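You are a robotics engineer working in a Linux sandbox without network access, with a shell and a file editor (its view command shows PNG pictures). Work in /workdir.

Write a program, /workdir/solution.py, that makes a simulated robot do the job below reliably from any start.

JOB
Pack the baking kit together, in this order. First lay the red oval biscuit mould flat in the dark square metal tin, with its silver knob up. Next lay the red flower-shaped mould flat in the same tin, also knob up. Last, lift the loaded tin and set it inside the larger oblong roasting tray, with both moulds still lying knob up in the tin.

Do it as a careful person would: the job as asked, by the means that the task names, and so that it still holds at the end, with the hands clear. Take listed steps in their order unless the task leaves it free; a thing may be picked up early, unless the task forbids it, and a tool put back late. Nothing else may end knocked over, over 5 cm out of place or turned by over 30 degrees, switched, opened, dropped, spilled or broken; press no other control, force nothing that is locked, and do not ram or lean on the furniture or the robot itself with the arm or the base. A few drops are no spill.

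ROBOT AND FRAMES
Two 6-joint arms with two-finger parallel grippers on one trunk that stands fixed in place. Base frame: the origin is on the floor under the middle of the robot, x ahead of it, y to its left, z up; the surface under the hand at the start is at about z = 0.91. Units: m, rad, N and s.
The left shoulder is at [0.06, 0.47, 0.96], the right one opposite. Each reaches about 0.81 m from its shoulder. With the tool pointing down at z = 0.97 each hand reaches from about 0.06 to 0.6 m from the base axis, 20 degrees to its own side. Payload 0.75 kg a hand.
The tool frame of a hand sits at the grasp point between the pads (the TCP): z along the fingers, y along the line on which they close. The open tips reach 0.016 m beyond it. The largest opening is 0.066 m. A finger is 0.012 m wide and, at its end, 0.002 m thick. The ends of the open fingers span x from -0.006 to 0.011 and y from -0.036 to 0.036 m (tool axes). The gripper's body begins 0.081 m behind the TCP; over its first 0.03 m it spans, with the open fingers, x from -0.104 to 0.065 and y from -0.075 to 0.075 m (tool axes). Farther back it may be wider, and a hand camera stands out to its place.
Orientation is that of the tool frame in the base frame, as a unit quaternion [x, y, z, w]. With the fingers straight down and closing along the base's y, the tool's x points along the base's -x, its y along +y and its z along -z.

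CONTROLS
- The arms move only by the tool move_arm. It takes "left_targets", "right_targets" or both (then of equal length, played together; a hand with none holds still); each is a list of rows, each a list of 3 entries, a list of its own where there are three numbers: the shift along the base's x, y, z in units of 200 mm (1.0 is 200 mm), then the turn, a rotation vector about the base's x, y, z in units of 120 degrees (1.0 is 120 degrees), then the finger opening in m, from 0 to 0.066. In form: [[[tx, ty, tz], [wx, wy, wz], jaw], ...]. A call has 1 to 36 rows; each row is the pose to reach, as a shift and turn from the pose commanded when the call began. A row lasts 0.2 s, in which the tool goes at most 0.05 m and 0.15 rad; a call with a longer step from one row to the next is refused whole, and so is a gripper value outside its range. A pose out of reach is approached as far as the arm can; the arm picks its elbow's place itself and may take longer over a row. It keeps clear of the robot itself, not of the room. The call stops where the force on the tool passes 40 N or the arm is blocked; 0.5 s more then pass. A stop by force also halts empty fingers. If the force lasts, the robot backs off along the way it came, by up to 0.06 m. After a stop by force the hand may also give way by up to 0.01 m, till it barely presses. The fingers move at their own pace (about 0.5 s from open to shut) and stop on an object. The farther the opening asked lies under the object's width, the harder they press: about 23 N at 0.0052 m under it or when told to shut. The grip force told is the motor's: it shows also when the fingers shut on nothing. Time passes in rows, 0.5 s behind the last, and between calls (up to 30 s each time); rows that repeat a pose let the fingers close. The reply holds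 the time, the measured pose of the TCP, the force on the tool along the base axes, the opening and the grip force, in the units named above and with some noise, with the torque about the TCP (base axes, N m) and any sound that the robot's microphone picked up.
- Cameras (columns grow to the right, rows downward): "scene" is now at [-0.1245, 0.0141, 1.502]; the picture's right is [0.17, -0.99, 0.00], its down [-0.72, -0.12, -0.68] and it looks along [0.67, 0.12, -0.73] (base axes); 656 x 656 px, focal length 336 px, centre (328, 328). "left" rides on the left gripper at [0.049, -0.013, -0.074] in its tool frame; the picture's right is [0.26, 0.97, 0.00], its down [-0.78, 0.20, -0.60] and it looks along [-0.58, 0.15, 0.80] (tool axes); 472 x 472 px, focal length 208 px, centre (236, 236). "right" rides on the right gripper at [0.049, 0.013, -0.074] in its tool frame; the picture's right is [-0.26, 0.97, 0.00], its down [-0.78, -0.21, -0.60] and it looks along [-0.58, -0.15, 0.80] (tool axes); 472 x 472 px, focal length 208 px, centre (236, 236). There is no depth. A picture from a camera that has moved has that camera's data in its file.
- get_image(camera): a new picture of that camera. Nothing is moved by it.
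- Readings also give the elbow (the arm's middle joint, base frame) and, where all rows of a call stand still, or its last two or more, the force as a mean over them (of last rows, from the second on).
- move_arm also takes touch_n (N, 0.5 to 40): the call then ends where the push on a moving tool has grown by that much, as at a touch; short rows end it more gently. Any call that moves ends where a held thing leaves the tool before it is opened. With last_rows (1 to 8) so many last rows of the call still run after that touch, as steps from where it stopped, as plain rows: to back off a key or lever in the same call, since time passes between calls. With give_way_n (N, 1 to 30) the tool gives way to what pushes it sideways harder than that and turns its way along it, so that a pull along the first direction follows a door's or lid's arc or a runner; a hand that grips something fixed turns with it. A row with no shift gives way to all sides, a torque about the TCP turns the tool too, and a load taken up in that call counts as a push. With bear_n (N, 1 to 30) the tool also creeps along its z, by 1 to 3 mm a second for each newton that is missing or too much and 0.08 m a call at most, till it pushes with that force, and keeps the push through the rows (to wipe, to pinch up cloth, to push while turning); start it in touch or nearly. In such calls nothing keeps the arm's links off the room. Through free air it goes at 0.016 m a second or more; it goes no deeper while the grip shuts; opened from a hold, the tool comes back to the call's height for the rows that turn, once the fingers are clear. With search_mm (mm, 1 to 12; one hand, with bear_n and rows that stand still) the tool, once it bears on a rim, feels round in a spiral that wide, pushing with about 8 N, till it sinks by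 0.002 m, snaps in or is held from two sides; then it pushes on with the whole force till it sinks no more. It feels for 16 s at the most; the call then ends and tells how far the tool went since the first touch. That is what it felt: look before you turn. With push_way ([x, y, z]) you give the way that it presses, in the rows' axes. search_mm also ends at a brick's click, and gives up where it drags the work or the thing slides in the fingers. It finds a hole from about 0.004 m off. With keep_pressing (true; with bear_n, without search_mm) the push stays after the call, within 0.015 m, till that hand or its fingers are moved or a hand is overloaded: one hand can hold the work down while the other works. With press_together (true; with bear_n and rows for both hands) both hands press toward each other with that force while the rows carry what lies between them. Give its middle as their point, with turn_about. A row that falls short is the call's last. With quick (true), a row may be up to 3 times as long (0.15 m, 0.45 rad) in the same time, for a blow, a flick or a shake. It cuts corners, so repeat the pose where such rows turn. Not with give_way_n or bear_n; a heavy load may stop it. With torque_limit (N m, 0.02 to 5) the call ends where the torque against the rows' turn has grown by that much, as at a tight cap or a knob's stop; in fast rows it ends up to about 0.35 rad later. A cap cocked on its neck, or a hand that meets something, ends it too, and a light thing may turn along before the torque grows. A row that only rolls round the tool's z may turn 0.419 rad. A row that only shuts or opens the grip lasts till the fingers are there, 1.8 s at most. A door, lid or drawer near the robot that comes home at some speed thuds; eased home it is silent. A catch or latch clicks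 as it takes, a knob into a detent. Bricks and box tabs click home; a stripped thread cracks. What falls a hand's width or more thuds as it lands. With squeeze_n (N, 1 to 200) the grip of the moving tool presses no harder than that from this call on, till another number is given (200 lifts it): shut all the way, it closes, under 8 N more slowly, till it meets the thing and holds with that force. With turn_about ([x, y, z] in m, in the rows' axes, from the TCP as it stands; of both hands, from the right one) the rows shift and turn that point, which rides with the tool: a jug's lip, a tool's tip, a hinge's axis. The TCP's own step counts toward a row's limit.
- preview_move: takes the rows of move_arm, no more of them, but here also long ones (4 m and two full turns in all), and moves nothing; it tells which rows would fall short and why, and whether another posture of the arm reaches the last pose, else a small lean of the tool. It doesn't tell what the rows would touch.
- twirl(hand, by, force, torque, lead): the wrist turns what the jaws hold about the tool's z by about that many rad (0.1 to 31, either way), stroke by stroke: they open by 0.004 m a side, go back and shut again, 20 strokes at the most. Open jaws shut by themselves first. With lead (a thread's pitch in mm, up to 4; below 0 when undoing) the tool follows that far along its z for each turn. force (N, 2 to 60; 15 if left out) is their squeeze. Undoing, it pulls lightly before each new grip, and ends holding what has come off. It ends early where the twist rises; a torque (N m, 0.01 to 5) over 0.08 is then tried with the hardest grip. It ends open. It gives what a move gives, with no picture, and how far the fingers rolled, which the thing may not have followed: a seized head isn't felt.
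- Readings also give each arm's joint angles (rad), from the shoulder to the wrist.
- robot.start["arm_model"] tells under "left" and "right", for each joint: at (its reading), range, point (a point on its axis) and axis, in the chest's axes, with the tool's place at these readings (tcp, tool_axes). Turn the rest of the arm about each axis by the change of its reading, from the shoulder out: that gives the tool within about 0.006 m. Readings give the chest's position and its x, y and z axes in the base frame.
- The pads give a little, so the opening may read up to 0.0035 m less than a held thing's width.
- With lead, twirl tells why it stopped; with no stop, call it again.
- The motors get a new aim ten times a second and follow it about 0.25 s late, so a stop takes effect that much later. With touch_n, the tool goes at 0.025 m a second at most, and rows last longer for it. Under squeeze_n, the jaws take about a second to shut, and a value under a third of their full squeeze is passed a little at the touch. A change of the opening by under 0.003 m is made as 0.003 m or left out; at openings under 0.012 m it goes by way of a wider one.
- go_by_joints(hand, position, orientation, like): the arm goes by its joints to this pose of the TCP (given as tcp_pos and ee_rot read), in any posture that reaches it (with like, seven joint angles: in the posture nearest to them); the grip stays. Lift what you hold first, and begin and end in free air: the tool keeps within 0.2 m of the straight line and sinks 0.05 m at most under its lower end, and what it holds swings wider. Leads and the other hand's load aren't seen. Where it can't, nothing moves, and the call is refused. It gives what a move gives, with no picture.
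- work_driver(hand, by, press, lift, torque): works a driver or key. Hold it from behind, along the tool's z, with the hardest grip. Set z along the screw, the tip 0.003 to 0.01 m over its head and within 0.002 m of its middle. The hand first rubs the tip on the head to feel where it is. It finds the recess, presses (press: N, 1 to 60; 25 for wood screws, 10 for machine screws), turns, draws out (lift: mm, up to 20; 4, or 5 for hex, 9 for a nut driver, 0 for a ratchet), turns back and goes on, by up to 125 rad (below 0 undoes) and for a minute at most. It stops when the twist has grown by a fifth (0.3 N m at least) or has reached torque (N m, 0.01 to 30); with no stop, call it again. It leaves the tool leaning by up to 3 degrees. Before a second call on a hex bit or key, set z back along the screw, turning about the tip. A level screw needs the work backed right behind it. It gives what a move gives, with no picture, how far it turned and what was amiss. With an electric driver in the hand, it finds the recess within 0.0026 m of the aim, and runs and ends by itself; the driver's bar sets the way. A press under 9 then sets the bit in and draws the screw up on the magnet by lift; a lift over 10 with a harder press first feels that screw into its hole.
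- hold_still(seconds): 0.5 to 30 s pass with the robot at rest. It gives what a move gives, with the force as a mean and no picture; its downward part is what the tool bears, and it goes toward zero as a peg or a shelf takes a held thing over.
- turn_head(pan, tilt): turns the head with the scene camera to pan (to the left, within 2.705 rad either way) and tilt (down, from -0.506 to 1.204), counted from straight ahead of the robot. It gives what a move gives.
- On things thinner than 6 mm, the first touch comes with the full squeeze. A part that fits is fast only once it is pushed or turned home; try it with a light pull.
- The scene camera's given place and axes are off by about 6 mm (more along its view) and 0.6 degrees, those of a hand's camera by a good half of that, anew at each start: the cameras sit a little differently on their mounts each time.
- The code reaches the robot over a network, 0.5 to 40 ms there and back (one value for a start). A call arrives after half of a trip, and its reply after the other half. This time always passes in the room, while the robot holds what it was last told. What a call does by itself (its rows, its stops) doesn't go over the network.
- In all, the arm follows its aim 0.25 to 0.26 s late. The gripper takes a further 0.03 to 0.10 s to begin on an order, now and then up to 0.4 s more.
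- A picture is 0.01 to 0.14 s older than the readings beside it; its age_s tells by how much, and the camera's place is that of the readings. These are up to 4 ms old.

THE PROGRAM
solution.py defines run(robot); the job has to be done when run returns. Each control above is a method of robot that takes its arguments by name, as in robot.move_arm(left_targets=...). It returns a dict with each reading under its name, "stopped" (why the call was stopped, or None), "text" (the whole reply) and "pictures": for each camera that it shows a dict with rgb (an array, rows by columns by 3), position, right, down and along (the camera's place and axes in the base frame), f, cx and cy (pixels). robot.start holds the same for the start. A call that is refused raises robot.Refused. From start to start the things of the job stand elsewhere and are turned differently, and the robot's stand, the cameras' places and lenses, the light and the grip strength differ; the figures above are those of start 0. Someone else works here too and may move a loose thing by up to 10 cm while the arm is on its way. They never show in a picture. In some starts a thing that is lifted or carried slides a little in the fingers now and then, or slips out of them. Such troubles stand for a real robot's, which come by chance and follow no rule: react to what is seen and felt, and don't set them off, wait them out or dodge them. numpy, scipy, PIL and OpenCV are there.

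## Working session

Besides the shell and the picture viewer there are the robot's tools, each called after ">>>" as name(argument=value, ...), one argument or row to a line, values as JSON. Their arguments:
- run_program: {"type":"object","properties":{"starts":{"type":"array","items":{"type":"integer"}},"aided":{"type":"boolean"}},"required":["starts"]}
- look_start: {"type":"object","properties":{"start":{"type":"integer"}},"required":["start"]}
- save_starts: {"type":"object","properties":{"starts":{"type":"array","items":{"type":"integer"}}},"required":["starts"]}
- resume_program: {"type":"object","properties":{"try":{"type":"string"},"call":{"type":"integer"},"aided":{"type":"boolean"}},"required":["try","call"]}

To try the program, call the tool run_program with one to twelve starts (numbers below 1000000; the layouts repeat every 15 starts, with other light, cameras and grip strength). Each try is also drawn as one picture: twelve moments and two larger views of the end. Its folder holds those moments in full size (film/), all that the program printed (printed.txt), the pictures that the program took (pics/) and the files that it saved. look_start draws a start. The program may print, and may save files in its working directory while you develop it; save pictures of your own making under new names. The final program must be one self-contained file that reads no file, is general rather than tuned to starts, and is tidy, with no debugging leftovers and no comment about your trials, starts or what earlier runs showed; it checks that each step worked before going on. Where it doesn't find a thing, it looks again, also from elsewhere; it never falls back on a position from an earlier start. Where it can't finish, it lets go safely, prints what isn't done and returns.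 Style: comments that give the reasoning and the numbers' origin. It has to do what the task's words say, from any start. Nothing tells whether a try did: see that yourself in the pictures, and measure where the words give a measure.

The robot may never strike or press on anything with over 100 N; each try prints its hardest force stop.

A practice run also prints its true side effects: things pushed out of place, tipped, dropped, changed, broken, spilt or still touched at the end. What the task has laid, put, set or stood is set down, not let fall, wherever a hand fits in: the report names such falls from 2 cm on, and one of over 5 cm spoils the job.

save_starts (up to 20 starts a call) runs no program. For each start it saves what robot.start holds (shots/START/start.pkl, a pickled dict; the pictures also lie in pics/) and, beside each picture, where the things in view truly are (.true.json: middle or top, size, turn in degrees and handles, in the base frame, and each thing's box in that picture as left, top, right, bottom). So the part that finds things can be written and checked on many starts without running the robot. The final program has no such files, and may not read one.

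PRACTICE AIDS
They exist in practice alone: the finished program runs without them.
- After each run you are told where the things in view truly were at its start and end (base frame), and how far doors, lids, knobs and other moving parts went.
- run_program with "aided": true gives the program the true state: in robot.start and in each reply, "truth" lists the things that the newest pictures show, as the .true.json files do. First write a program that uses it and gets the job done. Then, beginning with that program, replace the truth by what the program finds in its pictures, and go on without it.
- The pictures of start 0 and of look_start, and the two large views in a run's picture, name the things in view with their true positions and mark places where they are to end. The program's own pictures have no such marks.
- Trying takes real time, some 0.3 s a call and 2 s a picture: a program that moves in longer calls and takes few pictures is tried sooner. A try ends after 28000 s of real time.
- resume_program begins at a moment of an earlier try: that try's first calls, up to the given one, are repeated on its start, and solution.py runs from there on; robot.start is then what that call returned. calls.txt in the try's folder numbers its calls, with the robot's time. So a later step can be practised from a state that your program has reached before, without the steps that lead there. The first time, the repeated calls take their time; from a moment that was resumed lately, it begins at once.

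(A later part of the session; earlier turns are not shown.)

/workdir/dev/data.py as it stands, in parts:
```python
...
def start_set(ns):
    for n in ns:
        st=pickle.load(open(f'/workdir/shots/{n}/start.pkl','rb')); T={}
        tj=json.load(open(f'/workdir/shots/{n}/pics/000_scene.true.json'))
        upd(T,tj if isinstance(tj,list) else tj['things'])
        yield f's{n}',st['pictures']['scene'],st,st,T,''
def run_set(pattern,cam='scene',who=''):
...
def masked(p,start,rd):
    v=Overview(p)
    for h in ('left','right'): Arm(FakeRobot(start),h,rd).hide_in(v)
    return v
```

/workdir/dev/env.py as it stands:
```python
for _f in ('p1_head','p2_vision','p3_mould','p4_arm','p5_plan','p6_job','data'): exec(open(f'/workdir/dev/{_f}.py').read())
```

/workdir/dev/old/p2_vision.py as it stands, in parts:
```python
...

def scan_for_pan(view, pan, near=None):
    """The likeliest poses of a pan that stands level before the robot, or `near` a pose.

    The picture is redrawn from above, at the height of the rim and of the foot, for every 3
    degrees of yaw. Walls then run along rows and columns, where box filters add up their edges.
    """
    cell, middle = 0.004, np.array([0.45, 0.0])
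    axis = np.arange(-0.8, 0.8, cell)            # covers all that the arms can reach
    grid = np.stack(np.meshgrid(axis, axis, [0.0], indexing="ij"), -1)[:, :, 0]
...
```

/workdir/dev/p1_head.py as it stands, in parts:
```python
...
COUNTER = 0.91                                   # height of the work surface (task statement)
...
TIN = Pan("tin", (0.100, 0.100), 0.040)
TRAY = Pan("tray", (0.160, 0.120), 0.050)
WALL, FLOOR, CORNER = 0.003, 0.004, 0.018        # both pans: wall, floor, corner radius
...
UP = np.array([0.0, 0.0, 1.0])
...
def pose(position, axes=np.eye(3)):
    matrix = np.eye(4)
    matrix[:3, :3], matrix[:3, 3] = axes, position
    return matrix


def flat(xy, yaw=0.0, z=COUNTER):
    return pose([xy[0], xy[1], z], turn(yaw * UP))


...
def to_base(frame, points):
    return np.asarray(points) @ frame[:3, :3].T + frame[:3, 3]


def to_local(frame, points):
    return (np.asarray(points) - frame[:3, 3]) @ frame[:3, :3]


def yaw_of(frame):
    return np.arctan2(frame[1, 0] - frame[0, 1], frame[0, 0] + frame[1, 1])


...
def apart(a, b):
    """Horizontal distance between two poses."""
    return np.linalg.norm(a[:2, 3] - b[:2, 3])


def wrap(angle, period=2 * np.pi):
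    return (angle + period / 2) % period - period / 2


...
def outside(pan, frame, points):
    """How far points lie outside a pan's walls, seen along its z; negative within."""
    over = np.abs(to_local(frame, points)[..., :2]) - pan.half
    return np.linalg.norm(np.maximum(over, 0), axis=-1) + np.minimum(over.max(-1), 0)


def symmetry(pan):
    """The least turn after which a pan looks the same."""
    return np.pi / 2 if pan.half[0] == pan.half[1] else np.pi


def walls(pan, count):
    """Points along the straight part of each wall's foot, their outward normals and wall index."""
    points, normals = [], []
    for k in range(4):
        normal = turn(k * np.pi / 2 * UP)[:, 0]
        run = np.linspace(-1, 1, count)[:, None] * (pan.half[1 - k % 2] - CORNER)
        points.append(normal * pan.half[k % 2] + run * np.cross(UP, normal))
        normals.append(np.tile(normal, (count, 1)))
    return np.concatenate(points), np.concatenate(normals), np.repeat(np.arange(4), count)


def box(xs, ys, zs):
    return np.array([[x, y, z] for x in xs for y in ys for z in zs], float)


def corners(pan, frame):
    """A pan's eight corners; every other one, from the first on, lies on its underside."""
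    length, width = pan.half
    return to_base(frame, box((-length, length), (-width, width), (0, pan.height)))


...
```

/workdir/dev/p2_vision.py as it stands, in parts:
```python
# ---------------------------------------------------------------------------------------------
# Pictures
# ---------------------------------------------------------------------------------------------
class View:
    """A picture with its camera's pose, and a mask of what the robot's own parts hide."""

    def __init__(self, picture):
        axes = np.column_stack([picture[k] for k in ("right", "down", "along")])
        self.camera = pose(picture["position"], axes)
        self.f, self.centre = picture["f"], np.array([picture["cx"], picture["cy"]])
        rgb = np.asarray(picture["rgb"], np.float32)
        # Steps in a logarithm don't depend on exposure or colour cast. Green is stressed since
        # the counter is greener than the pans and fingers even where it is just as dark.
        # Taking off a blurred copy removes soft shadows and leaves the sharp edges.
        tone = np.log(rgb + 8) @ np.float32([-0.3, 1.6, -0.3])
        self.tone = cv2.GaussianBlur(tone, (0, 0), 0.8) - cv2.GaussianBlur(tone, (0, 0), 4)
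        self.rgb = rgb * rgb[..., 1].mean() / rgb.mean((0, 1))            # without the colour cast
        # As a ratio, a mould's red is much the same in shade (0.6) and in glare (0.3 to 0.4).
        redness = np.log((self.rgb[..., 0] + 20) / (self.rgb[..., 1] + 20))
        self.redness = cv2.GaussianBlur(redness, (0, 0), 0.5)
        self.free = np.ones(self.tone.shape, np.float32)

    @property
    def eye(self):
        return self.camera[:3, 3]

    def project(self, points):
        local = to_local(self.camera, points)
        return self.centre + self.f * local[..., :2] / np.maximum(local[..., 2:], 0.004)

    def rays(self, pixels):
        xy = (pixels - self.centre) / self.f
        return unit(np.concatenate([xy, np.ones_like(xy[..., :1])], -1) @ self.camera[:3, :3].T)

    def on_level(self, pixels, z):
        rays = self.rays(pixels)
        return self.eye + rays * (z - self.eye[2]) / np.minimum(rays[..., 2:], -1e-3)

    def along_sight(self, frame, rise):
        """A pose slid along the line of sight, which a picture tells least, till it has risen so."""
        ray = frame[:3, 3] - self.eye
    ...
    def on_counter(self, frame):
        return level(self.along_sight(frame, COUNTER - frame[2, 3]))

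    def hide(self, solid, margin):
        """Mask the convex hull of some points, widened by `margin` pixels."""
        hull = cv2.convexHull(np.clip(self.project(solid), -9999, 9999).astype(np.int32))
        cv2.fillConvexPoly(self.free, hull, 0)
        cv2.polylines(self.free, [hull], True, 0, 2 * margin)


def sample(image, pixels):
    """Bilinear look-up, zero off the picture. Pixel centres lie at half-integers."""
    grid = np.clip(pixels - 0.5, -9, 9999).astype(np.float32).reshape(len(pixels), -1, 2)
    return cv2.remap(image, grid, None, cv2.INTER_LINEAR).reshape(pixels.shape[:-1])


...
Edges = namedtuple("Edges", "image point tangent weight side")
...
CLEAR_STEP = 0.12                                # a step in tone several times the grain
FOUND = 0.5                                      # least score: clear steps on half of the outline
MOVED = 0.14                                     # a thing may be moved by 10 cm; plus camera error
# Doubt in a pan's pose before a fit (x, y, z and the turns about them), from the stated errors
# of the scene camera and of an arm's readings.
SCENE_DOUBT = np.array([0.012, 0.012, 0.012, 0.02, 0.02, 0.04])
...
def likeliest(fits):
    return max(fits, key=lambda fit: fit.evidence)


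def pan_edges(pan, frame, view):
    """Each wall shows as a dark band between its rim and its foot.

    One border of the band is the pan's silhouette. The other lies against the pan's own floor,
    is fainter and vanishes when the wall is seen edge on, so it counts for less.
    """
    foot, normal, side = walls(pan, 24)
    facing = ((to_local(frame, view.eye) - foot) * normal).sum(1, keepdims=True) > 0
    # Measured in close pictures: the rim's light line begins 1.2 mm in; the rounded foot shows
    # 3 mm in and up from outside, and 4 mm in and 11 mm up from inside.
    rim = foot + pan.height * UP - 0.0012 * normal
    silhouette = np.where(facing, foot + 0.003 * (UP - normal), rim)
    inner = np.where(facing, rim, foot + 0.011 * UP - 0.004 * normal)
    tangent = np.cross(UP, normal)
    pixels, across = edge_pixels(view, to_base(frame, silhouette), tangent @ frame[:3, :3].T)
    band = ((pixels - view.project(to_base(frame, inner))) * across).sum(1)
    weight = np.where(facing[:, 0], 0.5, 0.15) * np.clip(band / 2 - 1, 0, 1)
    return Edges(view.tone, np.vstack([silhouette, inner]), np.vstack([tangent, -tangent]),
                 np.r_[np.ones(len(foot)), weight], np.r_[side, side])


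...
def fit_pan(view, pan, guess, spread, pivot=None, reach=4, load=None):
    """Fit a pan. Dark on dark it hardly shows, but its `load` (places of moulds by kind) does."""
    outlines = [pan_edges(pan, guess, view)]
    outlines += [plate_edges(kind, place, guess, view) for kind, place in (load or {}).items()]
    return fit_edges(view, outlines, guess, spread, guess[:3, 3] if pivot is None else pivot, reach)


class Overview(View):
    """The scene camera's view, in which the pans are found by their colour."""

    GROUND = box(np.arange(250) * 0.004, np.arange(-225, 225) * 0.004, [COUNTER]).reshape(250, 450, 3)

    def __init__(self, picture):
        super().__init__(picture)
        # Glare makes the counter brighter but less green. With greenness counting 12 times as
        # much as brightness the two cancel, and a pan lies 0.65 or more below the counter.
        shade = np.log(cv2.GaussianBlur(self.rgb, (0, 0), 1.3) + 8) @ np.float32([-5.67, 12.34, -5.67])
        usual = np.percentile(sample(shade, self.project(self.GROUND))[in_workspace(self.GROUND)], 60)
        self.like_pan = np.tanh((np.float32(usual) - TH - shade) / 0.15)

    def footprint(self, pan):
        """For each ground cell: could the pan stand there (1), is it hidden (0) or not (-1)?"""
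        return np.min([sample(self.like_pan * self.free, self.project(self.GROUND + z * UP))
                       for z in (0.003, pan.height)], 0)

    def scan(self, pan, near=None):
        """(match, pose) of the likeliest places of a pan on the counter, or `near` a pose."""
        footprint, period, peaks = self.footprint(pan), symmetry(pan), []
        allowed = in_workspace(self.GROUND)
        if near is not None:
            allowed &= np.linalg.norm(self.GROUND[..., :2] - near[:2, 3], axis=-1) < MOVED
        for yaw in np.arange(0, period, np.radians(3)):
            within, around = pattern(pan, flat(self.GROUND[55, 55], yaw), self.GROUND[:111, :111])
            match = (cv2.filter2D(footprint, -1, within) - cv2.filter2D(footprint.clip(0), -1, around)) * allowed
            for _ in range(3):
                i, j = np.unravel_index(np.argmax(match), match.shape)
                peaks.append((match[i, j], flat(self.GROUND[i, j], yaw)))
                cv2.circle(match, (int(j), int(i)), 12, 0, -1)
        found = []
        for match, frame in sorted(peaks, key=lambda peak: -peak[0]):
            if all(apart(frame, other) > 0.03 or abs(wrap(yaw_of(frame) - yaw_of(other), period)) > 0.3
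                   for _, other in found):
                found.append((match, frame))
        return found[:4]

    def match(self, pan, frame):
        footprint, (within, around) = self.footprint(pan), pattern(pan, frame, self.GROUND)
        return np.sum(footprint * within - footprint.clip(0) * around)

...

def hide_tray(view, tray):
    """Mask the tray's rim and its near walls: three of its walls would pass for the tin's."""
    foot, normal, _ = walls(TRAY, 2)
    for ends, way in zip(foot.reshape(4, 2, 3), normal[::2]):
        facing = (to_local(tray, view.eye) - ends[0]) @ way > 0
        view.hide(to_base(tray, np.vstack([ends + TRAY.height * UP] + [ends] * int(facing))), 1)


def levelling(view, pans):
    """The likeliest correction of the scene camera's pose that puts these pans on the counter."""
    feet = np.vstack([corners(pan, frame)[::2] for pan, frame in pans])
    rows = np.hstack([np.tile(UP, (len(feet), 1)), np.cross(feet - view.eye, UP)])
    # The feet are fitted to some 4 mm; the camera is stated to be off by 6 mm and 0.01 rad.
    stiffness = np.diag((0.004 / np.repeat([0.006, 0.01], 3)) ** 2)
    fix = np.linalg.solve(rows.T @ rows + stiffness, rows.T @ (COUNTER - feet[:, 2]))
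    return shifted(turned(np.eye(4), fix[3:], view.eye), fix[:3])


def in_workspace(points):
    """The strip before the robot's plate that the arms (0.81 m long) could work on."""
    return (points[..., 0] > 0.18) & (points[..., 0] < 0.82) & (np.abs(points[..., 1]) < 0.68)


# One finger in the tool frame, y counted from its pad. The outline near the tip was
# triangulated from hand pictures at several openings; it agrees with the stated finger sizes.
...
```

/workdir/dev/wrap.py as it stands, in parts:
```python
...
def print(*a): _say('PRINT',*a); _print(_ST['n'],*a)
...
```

```bash
cd /workdir; cat > /tmp/e.py <<'EOF'
import sys; sys.path.insert(0,'/workdir/dev'); from ed import *
f='/workdir/dev/p2_vision.py'
cut(f,'class Overview','def hide_tray','''class Overview(View):
    """The scene camera's view. The counter fills most of it, so its colour can be told."""

    GROUND = box(np.arange(250) * 0.004, np.arange(-225, 225) * 0.004, [COUNTER]).reshape(250, 450, 3)

    def __init__(self, picture):
        super().__init__(picture)
        # Glare makes the counter brighter but less green. With greenness counting 12 times as
        # much as brightness the two cancel, and all of the tray lies 0.65 or more below it.
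        shade = np.log(cv2.GaussianBlur(self.rgb, (0, 0), 1.3) + 8) @ np.float32([-5.67, 12.34, -5.67])
        usual = np.percentile(sample(shade, self.project(self.GROUND))[in_workspace(self.GROUND)], 60)
        # The tin's floor shines in any shade, but its walls are always dark bands.
        self.likeness = {TRAY: np.tanh((np.float32(usual) - 0.5 - shade) / 0.15),
                         TIN: np.tanh(-self.tone / CLEAR_STEP)}
        self.tone = self.tone - np.float32(KK) * self.likeness[TRAY]

    def footprint(self, pan):
        """For each ground cell: could the pan's wall stand there (1), or not (-1), or is it hidden (0)?"""
        return np.min([sample(self.likeness[pan] * self.free, self.project(self.GROUND + z * UP))
                       for z in np.linspace(0.003, pan.height - 0.002, 3)], 0)

    def match(self, pan, frame):
        """The share of a pan that shows at a pose, less the share of its surroundings that looks alike."""
        footprint, (within, around) = self.footprint(pan), pattern(pan, frame, self.GROUND)
        return np.sum(footprint * within - footprint.clip(0) * around)

    def scan(self, pan, near=None):
        """The poses on the counter, or `near` a pose, that match best; tried every 4 mm and 2 degrees."""
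        footprint, period, peaks = self.footprint(pan), symmetry(pan), []
        allowed = in_workspace(self.GROUND)
        if near is not None:
            allowed &= np.linalg.norm(self.GROUND[..., :2] - near[:2, 3], axis=-1) < MOVED
        for yaw in np.arange(0, period, np.radians(2)):
            within, around = pattern(pan, flat(self.GROUND[55, 55], yaw), self.GROUND[:111, :111])
            match = cv2.filter2D(footprint, -1, within) - cv2.filter2D(footprint.clip(0), -1, around)
            match[~allowed] = -1
            for _ in range(3):
                i, j = np.unravel_index(np.argmax(match), match.shape)
                peaks.append((match[i, j], flat(self.GROUND[i, j], yaw)))
                cv2.circle(match, (int(j), int(i)), 12, -1, -1)
        found = []
        for _, frame in sorted(peaks, key=lambda peak: -peak[0]):
            if all(apart(frame, other) > 0.03 or abs(wrap(yaw_of(frame) - yaw_of(other), period)) > 0.3
                   for other in found):
                found.append(frame)
        return found[:4]

KK=.1
def pattern(pan, frame, ground):
    """Weights of the ground cells under the tray or the tin's walls, and of a band around them."""
    beyond = outside(pan, frame, ground)
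    within = (beyond < 0.002) & ((beyond > -0.005) | (pan is TRAY))
    around = (beyond > 0.005) & (beyond < 0.022)
    return np.float32(within / within.sum()), np.float32(around / around.sum())


''')
EOF
python /tmp/e.py
cat > dev/t10.py <<'EOF'
exec(open('/workdir/dev/env.py').read())
cv2.setNumThreads(1)
from multiprocessing import Pool
items=list(start_set(range(60)))+list(run_set('00[3-9]*',who='survey'))
def one(k):
    name,p,st,rd,T,w=items[k]
    v=masked(p,st,rd)
    c=v.scan(TRAY,T['tray'] if name[0]=='s' else None); m=[v.match(TRAY,g) for g in c[:2]]; b=fit_pan(v,TRAY,c[0],SCENE_DOUBT*[.4,.4,.7,1,1,.5],reach=3)
    v.hide(corners(TRAY,b.pose),1); tc=v.scan(TIN); tm=[v.match(TIN,g) for g in tc[:2]]; tf=[fit_pan(v,TIN,g,SCENE_DOUBT) for g in tc]; t=likeliest(tf)
    E=lambda F,n:np.r_[1e3*(v.on_counter(F)-T[n])[:2,3],1e3*(F[2,3]-COUNTER),np.degrees(wrap(yaw_of(F)-yaw_of(T[n]),np.pi/2))]
    return name,*m,b.score,E(c[0],'tray'),E(b.pose,'tray'),E(tc[0],'tin'),E(t.pose,'tin'),t.score,*tm,apart(T['tin'],T['tray'])
R=Pool(2).map(one,range(len(items))); pickle.dump(R,open('/tmp/R.pkl','wb'))
np.set_printoptions(precision=1)
G=[r for r in R if r[11]>.15]
for r in G:
    if np.abs(r[4]-r[7])[:2].max()>14 or np.abs(r[5]-r[7])[:2].max()>12 or np.abs(r[6][:2]).max()>35 or np.abs(r[7][:2]).max()>30 or r[10]>.8*r[9] or r[8]<.8: print(r[0],'tray %.2f riv %.2f fit %.2f'%r[1:4],r[4],r[5],'tin %.2f m %.2f riv %.2f'%r[8:11],r[6],r[7])
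G=[r for r in G if np.abs(r[4]-r[7])[:2].max()<30]
for k,n in((4,'scan'),(5,'tone'),(6,'tinscan')):
    D=np.array([r[k]-r[7] for r in G]); print(n,D.mean(0),D.std(0),np.abs(D).max(0))
D=np.array([r[4]-r[5] for r in G]); print(D.mean(0),D.std(0),np.abs(D).max(0))
np.set_printoptions(precision=2)
for S in ([r for r in G if r[0][0]=='s'],[r for r in G if r[0][0]!='s']): print(np.percentile([[r[1],r[3],r[8],r[9],r[10]] for r in S],[0,10,50,100],axis=0))
for r in R:
    if r[11]<.15: print(r[0],'%.2f %.2f %.2f'%r[1:4],r[4],r[5])
EOF
export OMP_NUM_THREADS=1 OPENBLAS_NUM_THREADS=1; time python dev/t10.py
```

```text
s0 tray 0.25 riv 0.13 fit 0.93 [-12.   3.   0.  -3.] [-19.4   1.5  -6.1  -1.9] tin 0.96 m 0.02 riv 0.02 [ 444. -193.    0.  -30.] [499.5 221.4  25.6 -10.6]
s1 tray 0.87 riv 0.48 fit 0.91 [15. -5.  0.  0.] [14.  -6.   5.7  0.1] tin 0.79 m 0.15 riv 0.14 [ 464. -268.    0.  -14.] [ 425.3 -244.    -2.5  -14.7]
s2 tray 0.23 riv 0.23 fit 0.90 [1. 3. 0. 4.] [-1.2  3.9 -1.4  2.8] tin 0.38 m 0.16 riv 0.08 [ 424. -191.    0.   27.] [454.5 -98.2  14.8  36.5]
s3 tray 0.34 riv 0.21 fit 0.93 [-14. -13.   0.  -1.] [-16.1 -14.5  -5.5  -0.7] tin 0.93 m 0.04 riv 0.04 [ -9. 845.   0. -29.] [-12.6  -4.5  -4.5  -0.6]
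s4 tray 0.93 riv 0.54 fit 0.68 [-1. -6.  0.  0.] [-3.3 -5.9 -0.5 -0.1] tin 0.40 m 0.08 riv 0.06 [ 370. -174.    0.  -36.] [380.8 -74.3  12.3 -27.3]
s5 tray 0.48 riv 0.31 fit 0.82 [ 7. 11.  0. -0.] [10.1 12.   7.1 -0.1] tin 0.40 m 0.00 riv 0.00 [336. -40.   0. -20.] [420.1 -72.    0.   22. ]
s6 tray 0.77 riv 0.44 fit 0.65 [-9. -7.  0.  0.] [-9.3 -6.  -2.7 -0.2] tin 0.42 m 0.13 riv 0.10 [ 429. -210.    0.  -24.] [ 382.8 -184.3    0.   -25.6]
s7 tray 0.90 riv 0.55 fit 0.92 [-9. -3.  0. -1.] [-5.6 -1.2 -2.6 -0.5] tin 0.69 m 0.11 riv 0.10 [ 462. -180.    0.  -26.] [ 414.3 -159.5    0.   -25.3]
s8 tray 0.94 riv 0.47 fit 0.94 [18. 13.  0.  0.] [12.4 12.   2.9  0.1] tin 0.35 m 0.06 riv 0.05 [ 416. -226.    0.  -44.] [ 373.8 -107.3   -8.3  -37.8]
s9 tray 0.57 riv 0.41 fit 0.90 [-9.  6.  0.  2.] [-11.    1.9  -2.3   1. ] tin 0.35 m 0.08 riv 0.06 [ 356. -211.    0.  -18.] [ 376.8 -119.7   20.   -12.3]
s10 tray 0.87 riv 0.51 fit 0.96 [-15.  -9.   0.   0.] [-15.1  -8.5  -6.4  -0.3] tin 0.98 m 0.13 riv 0.09 [ 417. -234.    0.   -8.] [-11.5  -3.2   3.3  -0.2]
s11 tray 0.47 riv 0.38 fit 0.62 [ -2. -10.   0.  -1.] [-3.1 -9.2 -0.8 -0.4] tin 0.79 m 0.00 riv 0.00 [ 436. -392.    0.  -20.] [362.9 639.2   1.9 -18.9]
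s12 tray 0.94 riv 0.51 fit 0.98 [-3. -6.  0.  1.] [-4.  -4.4  3.9  0.5] tin 0.73 m 0.16 riv 0.15 [ 392. -132.    0.  -20.] [ 392.8 -131.5    0.2  -19.5]
s13 tray 0.54 riv 0.32 fit 0.94 [10.  3.  0. -1.] [ 0.6  0.9 -1.3 -0.4] tin 0.51 m 0.04 riv 0.01 [ 386. -185.    0.  -24.] [-62.9 191.6   1.6   0.4]
s15 tray 0.38 riv 0.25 fit 0.97 [ 4. -5.  0. -1.] [ 0.3 -5.  -0.7 -0.5] tin 0.82 m 0.01 riv 0.01 [-32. 827.   0. -40.] [-29.1 842.2   7.5 -41.4]
s16 tray 0.59 riv 0.39 fit 0.94 [-5. -1.  0. -2.] [-3.6 -1.5  0.5 -1.1] tin 0.62 m 0.07 riv 0.03 [ 412. -148.    0.  -10.] [ 451.7 -157.6  -17.6   -8.2]
s17 tray 0.31 riv 0.31 fit 0.96 [ 1. -9.  0.  0.] [-3.7 -6.9 -2.7  0.1] tin 0.58 m 0.06 riv 0.04 [ 404. -107.    0.   33.] [ 436.4 -113.8   13.5   32.7]
s18 tray 0.33 riv 0.23 fit 0.93 [ 6.  3.  0. -1.] [ 4.6  3.1  0.9 -0.8] tin 0.53 m 0.16 riv 0.09 [ 411. -275.    0.  -20.] [ 353.4 -244.9   -3.7  -20.1]
s19 tray 0.90 riv 0.50 fit 0.71 [-25.   2.   0.   0.] [-23.4   2.2  -2.3   0.2] tin 0.68 m 0.09 riv 0.08 [386. -70.   0. -30.] [368.6 -57.1  -9.2 -29.5]
s20 tray 0.48 riv 0.29 fit 0.88 [-5. -1.  0. -0.] [-6.3 -0.7 -2.8 -0.2] tin 0.80 m 0.15 riv 0.14 [ 376. -160.    0.   44.] [ 378.8 -159.6    1.2  -44.8]
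s21 tray 0.91 riv 0.50 fit 0.72 [-1. -7.  0.  0.] [-3.8 -8.1 -2.9 -0.3] tin 0.65 m 0.09 riv 0.06 [ 437. -118.    0.  -18.] [ 471.7 -128.4   15.6  -18.8]
s22 tray 0.90 riv 0.53 fit 0.89 [-17.  -7.   0.  -1.] [-12.6  -3.9   0.3  -0.9] tin 0.55 m 0.05 riv 0.02 [ 386. -164.    0.  -24.] [ 416.5 -175.9   13.5  -24.3]
s23 tray 0.95 riv 0.50 fit 0.96 [14.  1.  0.  0.] [ 8.8  0.2  0.6 -0.2] tin 0.96 m 0.09 riv 0.09 [ 384. -130.    0.  -37.] [ 8.4 -2.9  7.6 -0.8]
s24 tray 0.30 riv 0.19 fit 0.94 [ -5. -18.   0.   0.] [ -9.5 -21.5  -6.6   0.3] tin 0.67 m 0.13 riv 0.13 [ 384. -147.    0.  -16.] [ 387.1 -144.6    1.   -16.2]
s25 tray 0.93 riv 0.50 fit 0.96 [ 5. -1.  0. -2.] [ 4.5 -1.4  0.2 -1. ] tin 0.64 m 0.10 riv 0.10 [ 461. -138.    0.   -8.] [ 456.3 -136.4   -2.3   -7.1]
s26 tray 0.41 riv 0.29 fit 0.91 [-6. 18.  0. -1.] [-5.6 16.4  2.3 -0.6] tin 0.93 m 0.02 riv 0.01 [248. 204.   0. -12.] [240.3 201.9  -3.4 -12.1]
s27 tray 0.90 riv 0.54 fit 0.96 [ -7. -10.   0.   1.] [-4.7 -7.5 -0.9  0.2] tin 0.46 m 0.05 riv 0.04 [ 340. -112.    0.  -20.] [ 379.2 -122.9  -10.3  -19.9]
s28 tray 0.92 riv 0.50 fit 0.91 [ 6.  7.  0. -1.] [-0.   5.2  3.7 -0.3] tin 0.78 m 0.01 riv 0.01 [198.  -5.   0.  -6.] [242.4  -3.6  22.1  -6.2]
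s29 tray 0.87 riv 0.50 fit 0.69 [  8. -14.   0.   1.] [  5.2 -12.8  -0.3  -0. ] tin 0.24 m 0.01 riv 0.00 [ 151. -156.    0.   -1.] [ 145.8 -153.5   -2.6   -1. ]
s30 tray 0.64 riv 0.40 fit 0.97 [ 0. -1.  0. -1.] [-1.3  0.4  0.5 -0.1] tin 0.87 m 0.00 riv 0.00 [320. 351.   0. -44.] [333.7 350.    6.6 -43.9]
s31 tray 0.60 riv 0.39 fit 0.95 [-5.  3.  0.  0.] [-10.6   2.7  -4.9  -0.2] tin 0.64 m 0.11 riv 0.08 [ 452. -148.    0.  -10.] [-138.8 -458.3    7.3   27.6]
s32 tray 0.23 riv 0.23 fit 0.96 [-15.  51.   0.   2.] [-22.9  52.1  -4.9   1.2] tin 0.96 m 0.12 riv 0.11 [ 300. -155.    0.   29.] [-7.1 -0.8  1.3  0.1]
s33 tray 0.35 riv 0.22 fit 0.95 [ 2. 15.  0. -1.] [ 2.7 16.3  1.1 -0.6] tin 0.47 m 0.10 riv 0.09 [ 427. -155.    0.  -18.] [ 41.1 208.7  -0.6  -4.2]
s34 tray 0.94 riv 0.54 fit 0.68 [ 3. 10.  0.  2.] [ 2.8 10.6 -1.   0.8] tin 0.31 m 0.07 riv 0.06 [ 402. -154.    0.  -34.] [ 392.7 -144.4   -5.2  -34.1]
s35 tray 0.86 riv 0.47 fit 0.89 [-17.   3.   0.  -0.] [-14.3   3.   -1.8  -0.4] tin 0.95 m 0.07 riv 0.04 [ 432. -176.    0.  -45.] [ 384.  -156.     0.    44.7]
s36 tray 0.86 riv 0.49 fit 0.72 [-13. -11.   0.   0.] [-14.6 -11.2  -4.8  -0.1] tin 0.73 m 0.15 riv 0.13 [ 449. -126.    0.  -22.] [ 450.3 -123.2    0.2  -21.3]
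s37 tray 0.40 riv 0.28 fit 0.89 [-5. -3.  0. -3.] [-6.5 -2.7 -2.8 -2. ] tin 0.38 m 0.06 riv 0.05 [ 410. -268.    0.  -28.] [ 365.1 -147.2  -12.5  -23.3]
s38 tray 0.85 riv 0.46 fit 0.92 [ 6. -3.  0.  0.] [ 2.4 -4.4 -1.5 -0.4] tin 0.34 m 0.07 riv 0.03 [ 404. -246.    0.  -44.] [ 411.1 -241.3    1.8  -44.2]
s39 tray 0.50 riv 0.36 fit 0.87 [-5.  2.  0.  0.] [-11.1  -3.4 -10.7   0.1] tin 0.61 m 0.13 riv 0.12 [ 364. -111.    0.  -16.] [ 403.7 -127.3   -0.1  -17.4]
s40 tray 0.53 riv 0.35 fit 0.96 [ 9. -1.  0. -2.] [ 6.3 -1.8 -1.3 -1.2] tin 0.98 m 0.15 riv 0.11 [ 449. -134.    0.   -2.] [ 5.6  1.3  5.9 -0. ]
s41 tray 0.35 riv 0.27 fit 0.89 [-10.  -6.   0.  -1.] [-11.8  -6.5  -4.1  -0.8] tin 0.23 m 0.00 riv 0.00 [ 444. -448.    0.   32.] [ 441.4 -488.3   -0.7   14.1]
s42 tray 0.91 riv 0.52 fit 0.97 [ 1.  6.  0. -1.] [ 1.   7.2  4.7 -0.1] tin 0.98 m 0.14 riv 0.11 [ 376. -216.    0.  -22.] [-6.2  6.6 -0.8 -0.5]
s43 tray 0.73 riv 0.47 fit 0.95 [-2. -9.  0.  1.] [-8.3 -9.9 -8.6  0.3] tin 0.27 m 0.01 riv 0.00 [254. -73.   0. -38.] [271.2 -48.5   0.3  -3.9]
s45 tray 0.43 riv 0.27 fit 0.97 [  0. -21.   0.  -1.] [ -4.1 -15.7  -4.2  -1. ] tin 0.80 m 0.06 riv 0.02 [280. 299.   0.  -6.] [289.5 292.9 -21.8  -2.8]
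s46 tray 0.58 riv 0.44 fit 0.93 [-1. -9.  0. -2.] [ -5.  -11.2 -10.9  -1.3] tin 0.54 m 0.15 riv 0.12 [ 428. -252.    0.  -12.] [ 386.8 -226.7   -7.6  -14.5]
s47 tray 0.25 riv 0.25 fit 0.92 [13. -1.  0.  0.] [ 7.3 -0.6 -3.7  0.1] tin 0.41 m 0.13 riv 0.09 [ 424. -199.    0.   27.] [ 453.7 -112.9   16.9   32.9]
s48 tray 0.82 riv 0.47 fit 0.81 [-10.   3.   0.  -1.] [-6.   7.  -1.5 -0.5] tin 0.60 m 0.05 riv 0.05 [ 363. -151.    0.  -14.] [ 404.  -153.9   -9.4  -13. ]
s49 tray 0.91 riv 0.50 fit 0.72 [-9. -2.  0.  0.] [-8.9  0.2 -2.8  0. ] tin 0.48 m 0.15 riv 0.10 [ 370. -158.    0.  -34.] [ 447.4 -185.4    8.7  -32.3]
s50 tray 0.27 riv 0.18 fit 0.80 [ 7.  3.  0. -0.] [ 2.1 -0.3 -2.7 -0.3] tin 1.00 m 0.00 riv 0.00 [452. 364.   0. -26.] [226.5 -32.2  -2.2   0.2]
s51 tray 0.23 riv 0.23 fit 0.70 [ 7. -3.  0. -4.] [ 2.3 -0.9 -3.1 -3.2] tin 0.64 m 0.08 riv 0.06 [ 485. -130.    0.  -20.] [ 464.7 -118.1  -10.3  -20.1]
s52 tray 0.88 riv 0.53 fit 0.81 [ -9. -11.   0.  -1.] [-5.  -6.6  2.6 -0.6] tin 0.70 m 0.16 riv 0.13 [ 446. -188.    0.  -26.] [ 447.8 -185.3    0.3  -25.4]
s53 tray 0.90 riv 0.50 fit 0.94 [10. -3.  0.  0.] [ 3.7 -4.  -7.3 -0.3] tin 0.34 m 0.05 riv 0.04 [ 440. -258.    0.  -45.] [ 369.8 -219.3   -8.6   44. ]
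s54 tray 0.81 riv 0.50 fit 0.75 [-17.   2.   0.   2.] [-14.5  -0.3  -4.7   1.2] tin 0.66 m 0.13 riv 0.09 [ 380. -103.    0.  -14.] [ 381.4 -100.2    0.3  -13.8]
s55 tray 0.61 riv 0.38 fit 0.96 [ 1. -1.  0. -2.] [ 0.7 -1.  -0.4 -0.8] tin 0.98 m 0.12 riv 0.12 [ 1. -2.  0.  0.] [3.7 0.1 7.1 0.2]
s56 tray 0.47 riv 0.34 fit 0.92 [-2. -2.  0. -1.] [-4.2 -2.5 -2.9 -0.7] tin 0.78 m 0.02 riv 0.01 [484. 272.   0. -18.] [479.6 290.4  -2.  -18.2]
s57 tray 0.43 riv 0.36 fit 0.97 [-11.   2.   0.  -1.] [-13.    3.5  -2.6  -0.1] tin 0.44 m 0.13 riv 0.10 [ 344. -196.    0.  -22.] [ 369.3 -107.3   -7.1  -17.7]
s58 tray 0.65 riv 0.37 fit 0.92 [ 2. -1.  0. -1.] [-4.5 -1.9 -0.7  0.2] tin 0.68 m 0.01 riv 0.00 [370. 383.   0. -10.] [ 384.4 -128.1    0.3  -18.4]
s59 tray 0.90 riv 0.53 fit 0.66 [8. 2. 0. 1.] [ 6.4  4.2 -5.1  0.4] tin 0.67 m 0.02 riv 0.02 [ 475. -196.    0.   13.] [ 438.2 -185.8   -0.1    8.9]
006_start0:4 tray 0.82 riv 0.47 fit 0.98 [-20.   3.   0.  -1.] [-18.8   5.7  -4.3  -0.6] tin 0.22 m 0.04 riv 0.01 [ 428. -289.    0.  -38.] [ 360.7 -253.1    0.6  -27.8]
006_start0:34 tray 0.82 riv 0.46 fit 0.98 [-20.   3.   0.  -1.] [-18.7   5.7  -4.2  -0.5] tin 0.21 m 0.06 riv 0.03 [ 428. -289.    0.  -38.] [ 360.4 -253.4    1.4  -27.8]
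006_start0:58 tray 0.83 riv 0.47 fit 0.98 [-20.   3.   0.  -1.] [-18.8   5.8  -4.4  -0.5] tin 0.19 m 0.05 riv 0.03 [ 428. -289.    0.  -38.] [ 376.5 -259.2    2.9  -27.7]
006_start13:4 tray 0.86 riv 0.45 fit 0.93 [ 6. -1.  0. -1.] [ 1.6  0.5  0.7 -0.4] tin 0.35 m 0.06 riv 0.02 [ 386. -289.    0.  -34.] [ 314.  -255.3    0.3  -29.3]
006_start13:36 tray 0.89 riv 0.48 fit 0.93 [ 6. -1.  0. -1.] [ 1.8  0.4  1.1 -0.3] tin 0.32 m 0.07 riv 0.04 [ 350. -273.    0.  -30.] [ 307.1 -252.9    3.3  -28.1]
006_start13:64 tray 0.87 riv 0.47 fit 0.93 [ 6.  3.  0. -1.] [ 1.9  0.7  0.9 -0.4] tin 0.30 m 0.05 riv 0.02 [ 370. -281.    0.  -30.] [ 310.1 -254.3   -0.6  -29.4]
006_start13:81 tray 0.89 riv 0.49 fit 0.92 [ 6. -1.  0. -1.] [ 2.1  0.7  1.1 -0.5] tin 0.39 m 0.07 riv 0.01 [ 362. -277.    0.  -28.] [ 308.4 -253.6    2.3  -29.2]
006_start13:100 tray 0.88 riv 0.49 fit 0.93 [ 6. -1.  0. -1.] [ 1.9  0.5  1.2 -0.4] tin 0.38 m 0.05 riv 0.01 [ 362. -277.    0.  -28.] [ 309.8 -254.4    2.4  -29.4]
006_start13:119 tray 0.87 riv 0.48 fit 0.92 [ 6. -1.  0. -1.] [ 1.7  0.5  0.9 -0.4] tin 0.26 m 0.07 riv 0.04 [ 350. -273.    0.  -30.] [ 313.5 -254.9    3.8  -28.1]
006_start13:139 tray 0.88 riv 0.46 fit 0.93 [ 6. -1.  0. -1.] [ 1.9  0.4  0.7 -0.4] tin 0.30 m 0.07 riv 0.04 [ 370. -281.    0.  -30.] [ 320.2 -258.9    3.5  -29.9]
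006_start2:4 tray 0.88 riv 0.54 fit 0.91 [1. 7. 0. 2.] [0.6 5.6 1.6 1.4] tin 0.29 m 0.01 riv 0.00 [ 424. -187.    0.   27.] [ 417.1 -180.1   -0.3   27.3]
006_start2:35 tray 0.88 riv 0.54 fit 0.92 [-3.  7.  0.  2.] [0.4 5.7 2.9 1.3] tin 0.32 m 0.03 riv 0.00 [ 424. -187.    0.   27.] [ 431.6 -185.8    4.8   27.5]
006_start2:60 tray 0.87 riv 0.54 fit 0.91 [-3.  7.  0.  2.] [0.5 5.6 3.1 1.4] tin 0.37 m 0.02 riv 0.00 [ 424. -187.    0.   27.] [ 413.6 -178.8   -1.8   27.3]
007_start13:4 tray 0.86 riv 0.45 fit 0.94 [ 6. -1.  0. -1.] [ 1.7  0.5  0.8 -0.4] tin 0.17 m 0.05 riv 0.00 [ 386. -289.    0.  -34.] [ 362.9 -282.9   -8.2  -35.8]
007_start13:24 tray 0.88 riv 0.47 fit 0.93 [ 6. -1.  0. -1.] [ 1.6  0.7  0.9 -0.5] tin 0.13 m 0.04 riv 0.00 [ 370. -281.    0.  -30.] [ 360.3 -270.2   -4.5  -28.7]
007_start13:51 tray 0.87 riv 0.48 fit 0.93 [ 6. -1.  0. -1.] [ 1.9  0.5  1.5 -0.4] tin 0.37 m 0.05 riv 0.00 [ 366. -277.    0.  -28.] [ 312.4 -254.9    0.4  -29.3]
007_start13:79 tray 0.87 riv 0.46 fit 0.93 [ 6. -1.  0. -1.] [ 1.9  0.5  1.1 -0.3] tin 0.21 m 0.06 riv 0.04 [ 350. -273.    0.  -30.] [ 335.  -261.4   -6.2  -28.8]
007_start3:136 tray 0.80 riv 0.49 fit 0.80 [-12. -18.   0.   0.] [-14.8 -14.9  -7.7  -0. ] tin 0.99 m 0.05 riv 0.04 [-21.  -5.   0.   0.] [-13.2  -6.8  -5.9   0.2]
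007_start3:176 tray 0.76 riv 0.52 fit 0.70 [ -8. -18.   0.   0.] [-14.9 -15.  -10.6  -0.1] tin 0.66 m 0.04 riv 0.03 [-38. 189.   0.  -4.] [-69.3 183.4 -12.   -4.7]
007_start4:4 tray 0.93 riv 0.53 fit 0.71 [ -1. -10.   0.   0.] [-0.1 -8.4  1.5  0. ] tin 0.33 m 0.06 riv 0.02 [ 398. -190.    0.  -36.] [ 344.8 -154.6   -4.8  -36.7]
007_start4:35 tray 0.94 riv 0.53 fit 0.73 [ -1. -10.   0.   0.] [-0.2 -8.5  1.8 -0. ] tin 0.30 m 0.06 riv 0.02 [ 398. -190.    0.  -36.] [ 358.9 -162.3   -4.4  -35. ]
007_start4:61 tray 0.93 riv 0.53 fit 0.72 [ -1. -10.   0.   0.] [-0.1 -8.5  2.  -0. ] tin 0.27 m 0.06 riv 0.04 [ 390. -186.    0.  -36.] [ 391.9 -179.    -0.6  -36.4]
007_start6:4 tray 0.78 riv 0.44 fit 0.70 [-9. -7.  0.  0.] [-8.5 -5.9 -2.2 -0.2] tin 0.26 m 0.06 riv 0.03 [ 449. -218.    0.  -26.] [ 418.7 -197.6  -13.6  -25.5]
007_start6:32 tray 0.81 riv 0.48 fit 0.65 [-9. -3.  0.  0.] [-10.1  -5.6  -4.5  -0.3] tin 0.39 m 0.06 riv 0.05 [ 501. -242.    0.  -30.] [ 422.2 -201.1   -0.1  -25.3]
007_start6:58 tray 0.79 riv 0.46 fit 0.68 [-9. -7.  0.  0.] [-8.5 -6.  -1.9 -0.2] tin 0.38 m 0.06 riv 0.05 [ 441. -214.    0.  -26.] [ 423.8 -201.4   -6.3  -25.6]
scan [-2.3 -7.6  1.1 -1.3] [3.9 5.4 4.5 1. ] [ 7.2 11.9  7.6  3.5]
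tone [-2.3 -6.2 -1.6 -0.8] [2.7 4.9 3.8 0.8] [ 7.2 10.6  9.7  2.7]
tinscan [80.7  8.4  1.1 -5.3] [169.3 212.5   4.5  10.6] [443.4 849.5   7.6  36.2]
[-0.1 -1.3  2.7 -0.4] [2.2 1.3 2.9 0.4] [5.2 3.1 7.7 1.2]
[[0.26 0.87 0.93 0.04 0.01]
 [0.31 0.9  0.94 0.08 0.03]
 [0.57 0.96 0.97 0.13 0.09]
 [0.95 0.97 0.98 0.33 0.12]]
[[0.8  0.8  0.91 0.01 0.  ]
 [0.85 0.85 0.92 0.03 0.  ]
 [0.87 0.91 0.99 0.06 0.01]
 [0.88 0.92 0.99 0.08 0.04]]
006_start0:117 0.85 0.49 0.97 [-20.   3.   0.  -1.] [-18.91   5.63  -5.11  -0.46]
006_start0:124 0.85 0.48 0.98 [-20.   3.   0.  -1.] [-18.95   5.55  -4.83  -0.44]
006_start0:131 0.86 0.49 0.98 [-20.   3.   0.  -1.] [-19.     5.52  -4.98  -0.48]
006_start0:138 0.85 0.48 0.97 [-20.   3.   0.  -1.] [-19.     5.44  -4.98  -0.45]
006_start2:112 0.86 0.54 0.86 [1. 3. 0. 2.] [0.05 5.27 1.18 1.4 ]
007_start13:124 0.92 0.49 0.76 [ 6. -1.  0. -1.] [ 2.1   0.16  1.57 -0.15]
007_start3:233 0.90 0.54 0.91 [-12. -14.   0.  -2.] [-18.47 -14.34 -10.56  -1.43]
007_start3:247 0.89 0.52 0.89 [-12. -14.   0.  -2.] [-18.3  -14.2  -10.72  -1.36]
007_start3:261 0.89 0.52 0.90 [-12. -14.   0.   0.] [-18.18 -14.15 -11.63  -0.07]
007_start3:284 0.89 0.54 0.91 [-12. -14.   0.  -2.] [-18.71 -14.03 -10.95  -1.39]
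007_start4:110 0.93 0.54 0.78 [-2. -9.  0.  0.] [-19.73  -6.44  -8.36  -0.21]
007_start6:132 0.73 0.67 0.83 [-7. -4.  0. -1.] [-7.71 -5.54 -3.95 -0.68]
007_start6:146 0.74 0.67 0.80 [-11.  -8.   0.  -1.] [-7.64 -6.07 -1.08 -0.71]
007_start6:179 0.86 0.48 0.82 [-12.  -4.   0.   1.] [-9.34 -5.17 -1.79  0.23]
real	2m2.288s
user	3m46.343s
sys	0m9.728s
```

```bash
cd /workdir; cp dev/old/p2_vision.py dev/; cat > /tmp/e.py <<'EOF'
import sys; sys.path.insert(0,'/workdir/dev'); from ed import *
f='/workdir/dev/p2_vision.py'
sub(f,('''        self.tone = cv2.GaussianBlur(tone, (0, 0), 0.8) - cv2.GaussianBlur(tone, (0, 0), 4)
''','''        self.tone = cv2.GaussianBlur(tone, (0, 0), 0.8) - cv2.GaussianBlur(tone, (0, 0), 4)
        self.tray_tone = self.tone
'''),
('''    return Edges(view.tone, np.vstack([silhouette, inner]), np.vstack([tangent, -tangent]),
                 np.r_[np.ones(len(foot)), weight], np.r_[side, side])''','''    return Edges(view.tray_tone if pan is TRAY else view.tone, np.vstack([silhouette, inner]),
                 np.vstack([tangent, -tangent]), np.r_[np.ones(len(foot)), weight], np.r_[side, side])'''))
cut(f,'def scan_for_pan','def hide_tray','')
s=open(f).read()
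i=s.index('def levelling'); j=s.index('# One finger in the tool frame')
lev=s[i:j]; s=s[:i]+s[j:]
s+='''
# ---------------------------------------------------------------------------------------------
# Finding the pans in the scene camera's picture
# ---------------------------------------------------------------------------------------------
CELL = 0.004                                     # about one of its pixels on the counter
GROUND = box(np.arange(250) * CELL, np.arange(-225, 225) * CELL, [COUNTER]).reshape(250, 450, 3)
MOVED = 0.14                                     # a thing may be moved by 10 cm; plus camera error


def in_workspace(points, near=None):
    """Whether points lie in the strip that the arms (0.81 m long) could work on, and near a pose."""
    x, y = points[..., 0], points[..., 1]
    close = near is None or np.hypot(x - near[0, 3], y - near[1, 3]) < MOVED
    return (x > 0.18) & (x < 0.82) & (np.abs(y) < 0.68) & close


class Overview(View):
    """A view that the counter mostly fills, so that the tray can be told from it by colour."""

    def __init__(self, picture):
        super().__init__(picture)
        # Glare makes the counter brighter but less green. With greenness counting 12 times as
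        # much as brightness the two cancel, and all of the tray lies 0.65 or more below it.
        shade = np.log(cv2.GaussianBlur(self.rgb, (0, 0), 1.3) + 8) @ np.float32([-5.67, 12.34, -5.67])
        usual = np.percentile(sample(shade, self.project(GROUND))[in_workspace(GROUND)], 60)
        self.like_tray = np.tanh((np.float32(usual) - 0.5 - shade) / 0.15)
        self.tray_tone = self.tone - np.float32(0.1) * self.like_tray

    def tray_footprint(self):
        """For each ground cell: could the tray stand there (1) or not (-1), or is it hidden (0)?"""
        return np.min([sample(self.like_tray * self.free, self.project(GROUND + z * UP))
                       for z in (0.003, TRAY.height)], 0)


def tray_pattern(frame, ground):
    """Weights of the ground cells under the tray, and of a band around it."""
    beyond = outside(TRAY, frame, ground)
    within, around = beyond < CELL / 2, (beyond > CELL) & (beyond < 0.022)
    return np.float32(within / within.sum()), np.float32(around / around.sum())


def scan_for_tray(footprint, near=None):
    """(match, pose) of the tray: the share of it that shows, less that of a like-coloured surround."""
    peaks = []
    for yaw in np.radians(np.arange(0, 180, 2)):
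        within, around = tray_pattern(flat(GROUND[55, 55], yaw), GROUND[:111, :111])
        match = cv2.filter2D(footprint, -1, within) - cv2.filter2D(footprint.clip(0), -1, around)
        if near is not None:                     # a lone corner fits either way round
            match -= 0.02 * abs(wrap(yaw - yaw_of(near), np.pi))
        i, j = np.unravel_index(np.argmax(np.where(in_workspace(GROUND, near), match, -1)), match.shape)
        peaks.append((match[i, j], flat(GROUND[i, j], yaw)))
    return max(peaks, key=lambda peak: peak[0])


def find_tray(view, last=None):
    """The tray's pose, or `last` itself unless another pose matches clearly better."""
    footprint, needed = view.tray_footprint(), 0.5          # the tin could make up just 0.5
    if last is not None:
        within, around = tray_pattern(last, GROUND)
        needed = np.sum(footprint * within - footprint.clip(0) * around) + 0.06   # a shift of 1 cm
    match, guess = scan_for_tray(footprint, last)
    return fit_pan(view, TRAY, guess, SCENE_DOUBT / 2, reach=3).pose if match > needed else last


def scan_for_tin(view, near=None):
    """The likeliest poses of the tin, whose floor shines in any shade while its walls are dark.

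    The picture is redrawn from above, at the height of the rim and of the foot, for every 3
    degrees of yaw. Walls then run along rows and columns, where box filters add up their edges.
    """
    axis, half, peaks = np.arange(-200, 200) * CELL, TIN.half[0], []
    grid = box(axis, axis, [0.0]).reshape(400, 400, 3)
    length = 2 * round((half - CORNER) / CELL) + 1
    for yaw in np.radians(np.arange(-45, 45, 3)) + (0 if near is None else yaw_of(near)):
        frame = flat(GROUND.mean((0, 1)), yaw)
        ground, eye = to_base(frame, grid), to_local(frame, view.eye)
        maps = [view.project(ground + z * UP) for z in (0.003, TIN.height)]
        tones = [np.where(sample(view.free, m) > 0.99, sample(view.tone, m), np.nan) for m in maps]
        sides = []
        for k in (0, 1):
            foot, rim = (np.nan_to_num(np.tanh((np.roll(t, -1, k) - np.roll(t, 1, k)) / CLEAR_STEP))
                         for t in tones)
            for sign in (1, -1):
                step = sign * np.where(sign * (eye[k] - grid[..., k]) > 0, foot, rim)
                step = cv2.blur(step, (1, length) if k else (length, 1))
                step = cv2.dilate(step, np.ones((3, 3)))       # a cell's play for camera error
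                sides.append(np.roll(step, -sign * round(half / CELL), k))
        rating = cv2.blur((np.mean(sides, 0) + 0.5 * np.min(sides, 0)) * in_workspace(ground, near), (3, 3))
        for _ in range(2):
            i, j = np.unravel_index(np.argmax(rating), rating.shape)
            peaks.append((rating[i, j], flat(ground[i, j], yaw)))
            cv2.circle(rating, (int(j), int(i)), 6, 0, -1)
    found = []
    for _, frame in sorted(peaks, key=lambda peak: -peak[0]):
        if all(apart(frame, other) > 0.02 or abs(wrap(yaw_of(frame) - yaw_of(other), np.pi / 2)) > 0.2
               for other in found):
            found.append(frame)
    return found[:5]


def find_tin(view, last=None, load=None):
    """The pose of the tin on the counter, or `last` itself unless it is seen over 12 mm from there."""
    fits = [] if last is None else [fit_pan(view, TIN, last, SCENE_DOUBT / 4, load=load)]
    if not fits or fits[0].score < 0.75:         # one side in four is missing
        fits += [fit_pan(view, TIN, guess, SCENE_DOUBT, load=load) for guess in scan_for_tin(view, last)]
    best = likeliest(fits)
    moved = last is None or apart(view.on_counter(best.pose), view.on_counter(last)) > 0.012
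    return best.pose if best.score > FOUND and moved else last


'''+lev[:lev.index('def in_workspace')].rstrip()+'\n\n'
s=s.replace('MOVED = 0.14                                     # a thing may be moved by 10 cm; plus camera error\n# Doubt','# Doubt')
open(f,'w').write(s)
cut('/workdir/dev/p1_head.py','def symmetry','def walls','')
EOF
python /tmp/e.py
cat > dev/t10.py <<'EOF'
exec(open('/workdir/dev/env.py').read())
cv2.setNumThreads(1)
from multiprocessing import Pool
items=list(start_set(range(60)))+list(run_set('00[3-9]*',who='survey'))
def one(k):
    name,p,st,rd,T,w=items[k]
    if apart(T['tin'],T['tray'])<.15: return
    v=masked(p,st,rd); t0=time.process_time()
    b=find_tray(v); t1=time.process_time()
    if b is None: return name,
    hide_tray(v,b); t=find_tin(v); t2=time.process_time()
    E=lambda F,n:np.r_[1e3*(v.on_counter(F)-T[n])[:2,3],np.degrees(wrap(yaw_of(F)-yaw_of(T[n]),np.pi/2))]
    a=E(b,'tray'),E(t,'tin')
    fix=levelling(v,[(TIN,t),(TRAY,b)]); b,t,v.camera=fix@b,fix@t,fix@v.camera
    return name,*a,E(b,'tray'),E(t,'tin'),t1-t0,t2-t1
R=[r for r in Pool(2).map(one,range(len(items))) if r]; np.set_printoptions(precision=1)
print('none',[r[0] for r in R if len(r)==1]); G=[r for r in R if len(r)>1]
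for a,b in((1,2),(3,4)):
    D=np.array([r[a]-r[b] for r in G]); print('rel',D.mean(0),D.std(0),np.abs(D).max(0))
    D=np.array([r[b] for r in G]); print('tin',D.mean(0),D.std(0),np.abs(D).max(0))
print(np.mean([r[5:] for r in G],0))
EOF
export OMP_NUM_THREADS=1 OPENBLAS_NUM_THREADS=1; time python dev/t10.py
```

```text
none ['s0', 's2', 's3', 's5', 's11', 's14', 's15', 's17', 's18', 's20', 's24', 's26', 's32', 's33', 's37', 's41', 's44', 's45', 's47', 's50', 's51', 's56', 's57']
rel [-0.6 -3.2 -0.5] [3.3 4.8 0.9] [ 7.2 18.   3.3]
tin [-4.8 -0.2  0.2] [8.3 6.5 0.5] [25.8 17.6  2.1]
rel [-0.4 -2.6 -0.5] [3.2 2.8 0.9] [ 8.1 11.9  3.3]
tin [-3.7 -0.5  0.2] [5.6 6.1 0.5] [19.9 13.4  2.1]
[1.  1.5]
real	1m45.504s
user	3m15.006s
sys	0m7.225s
```

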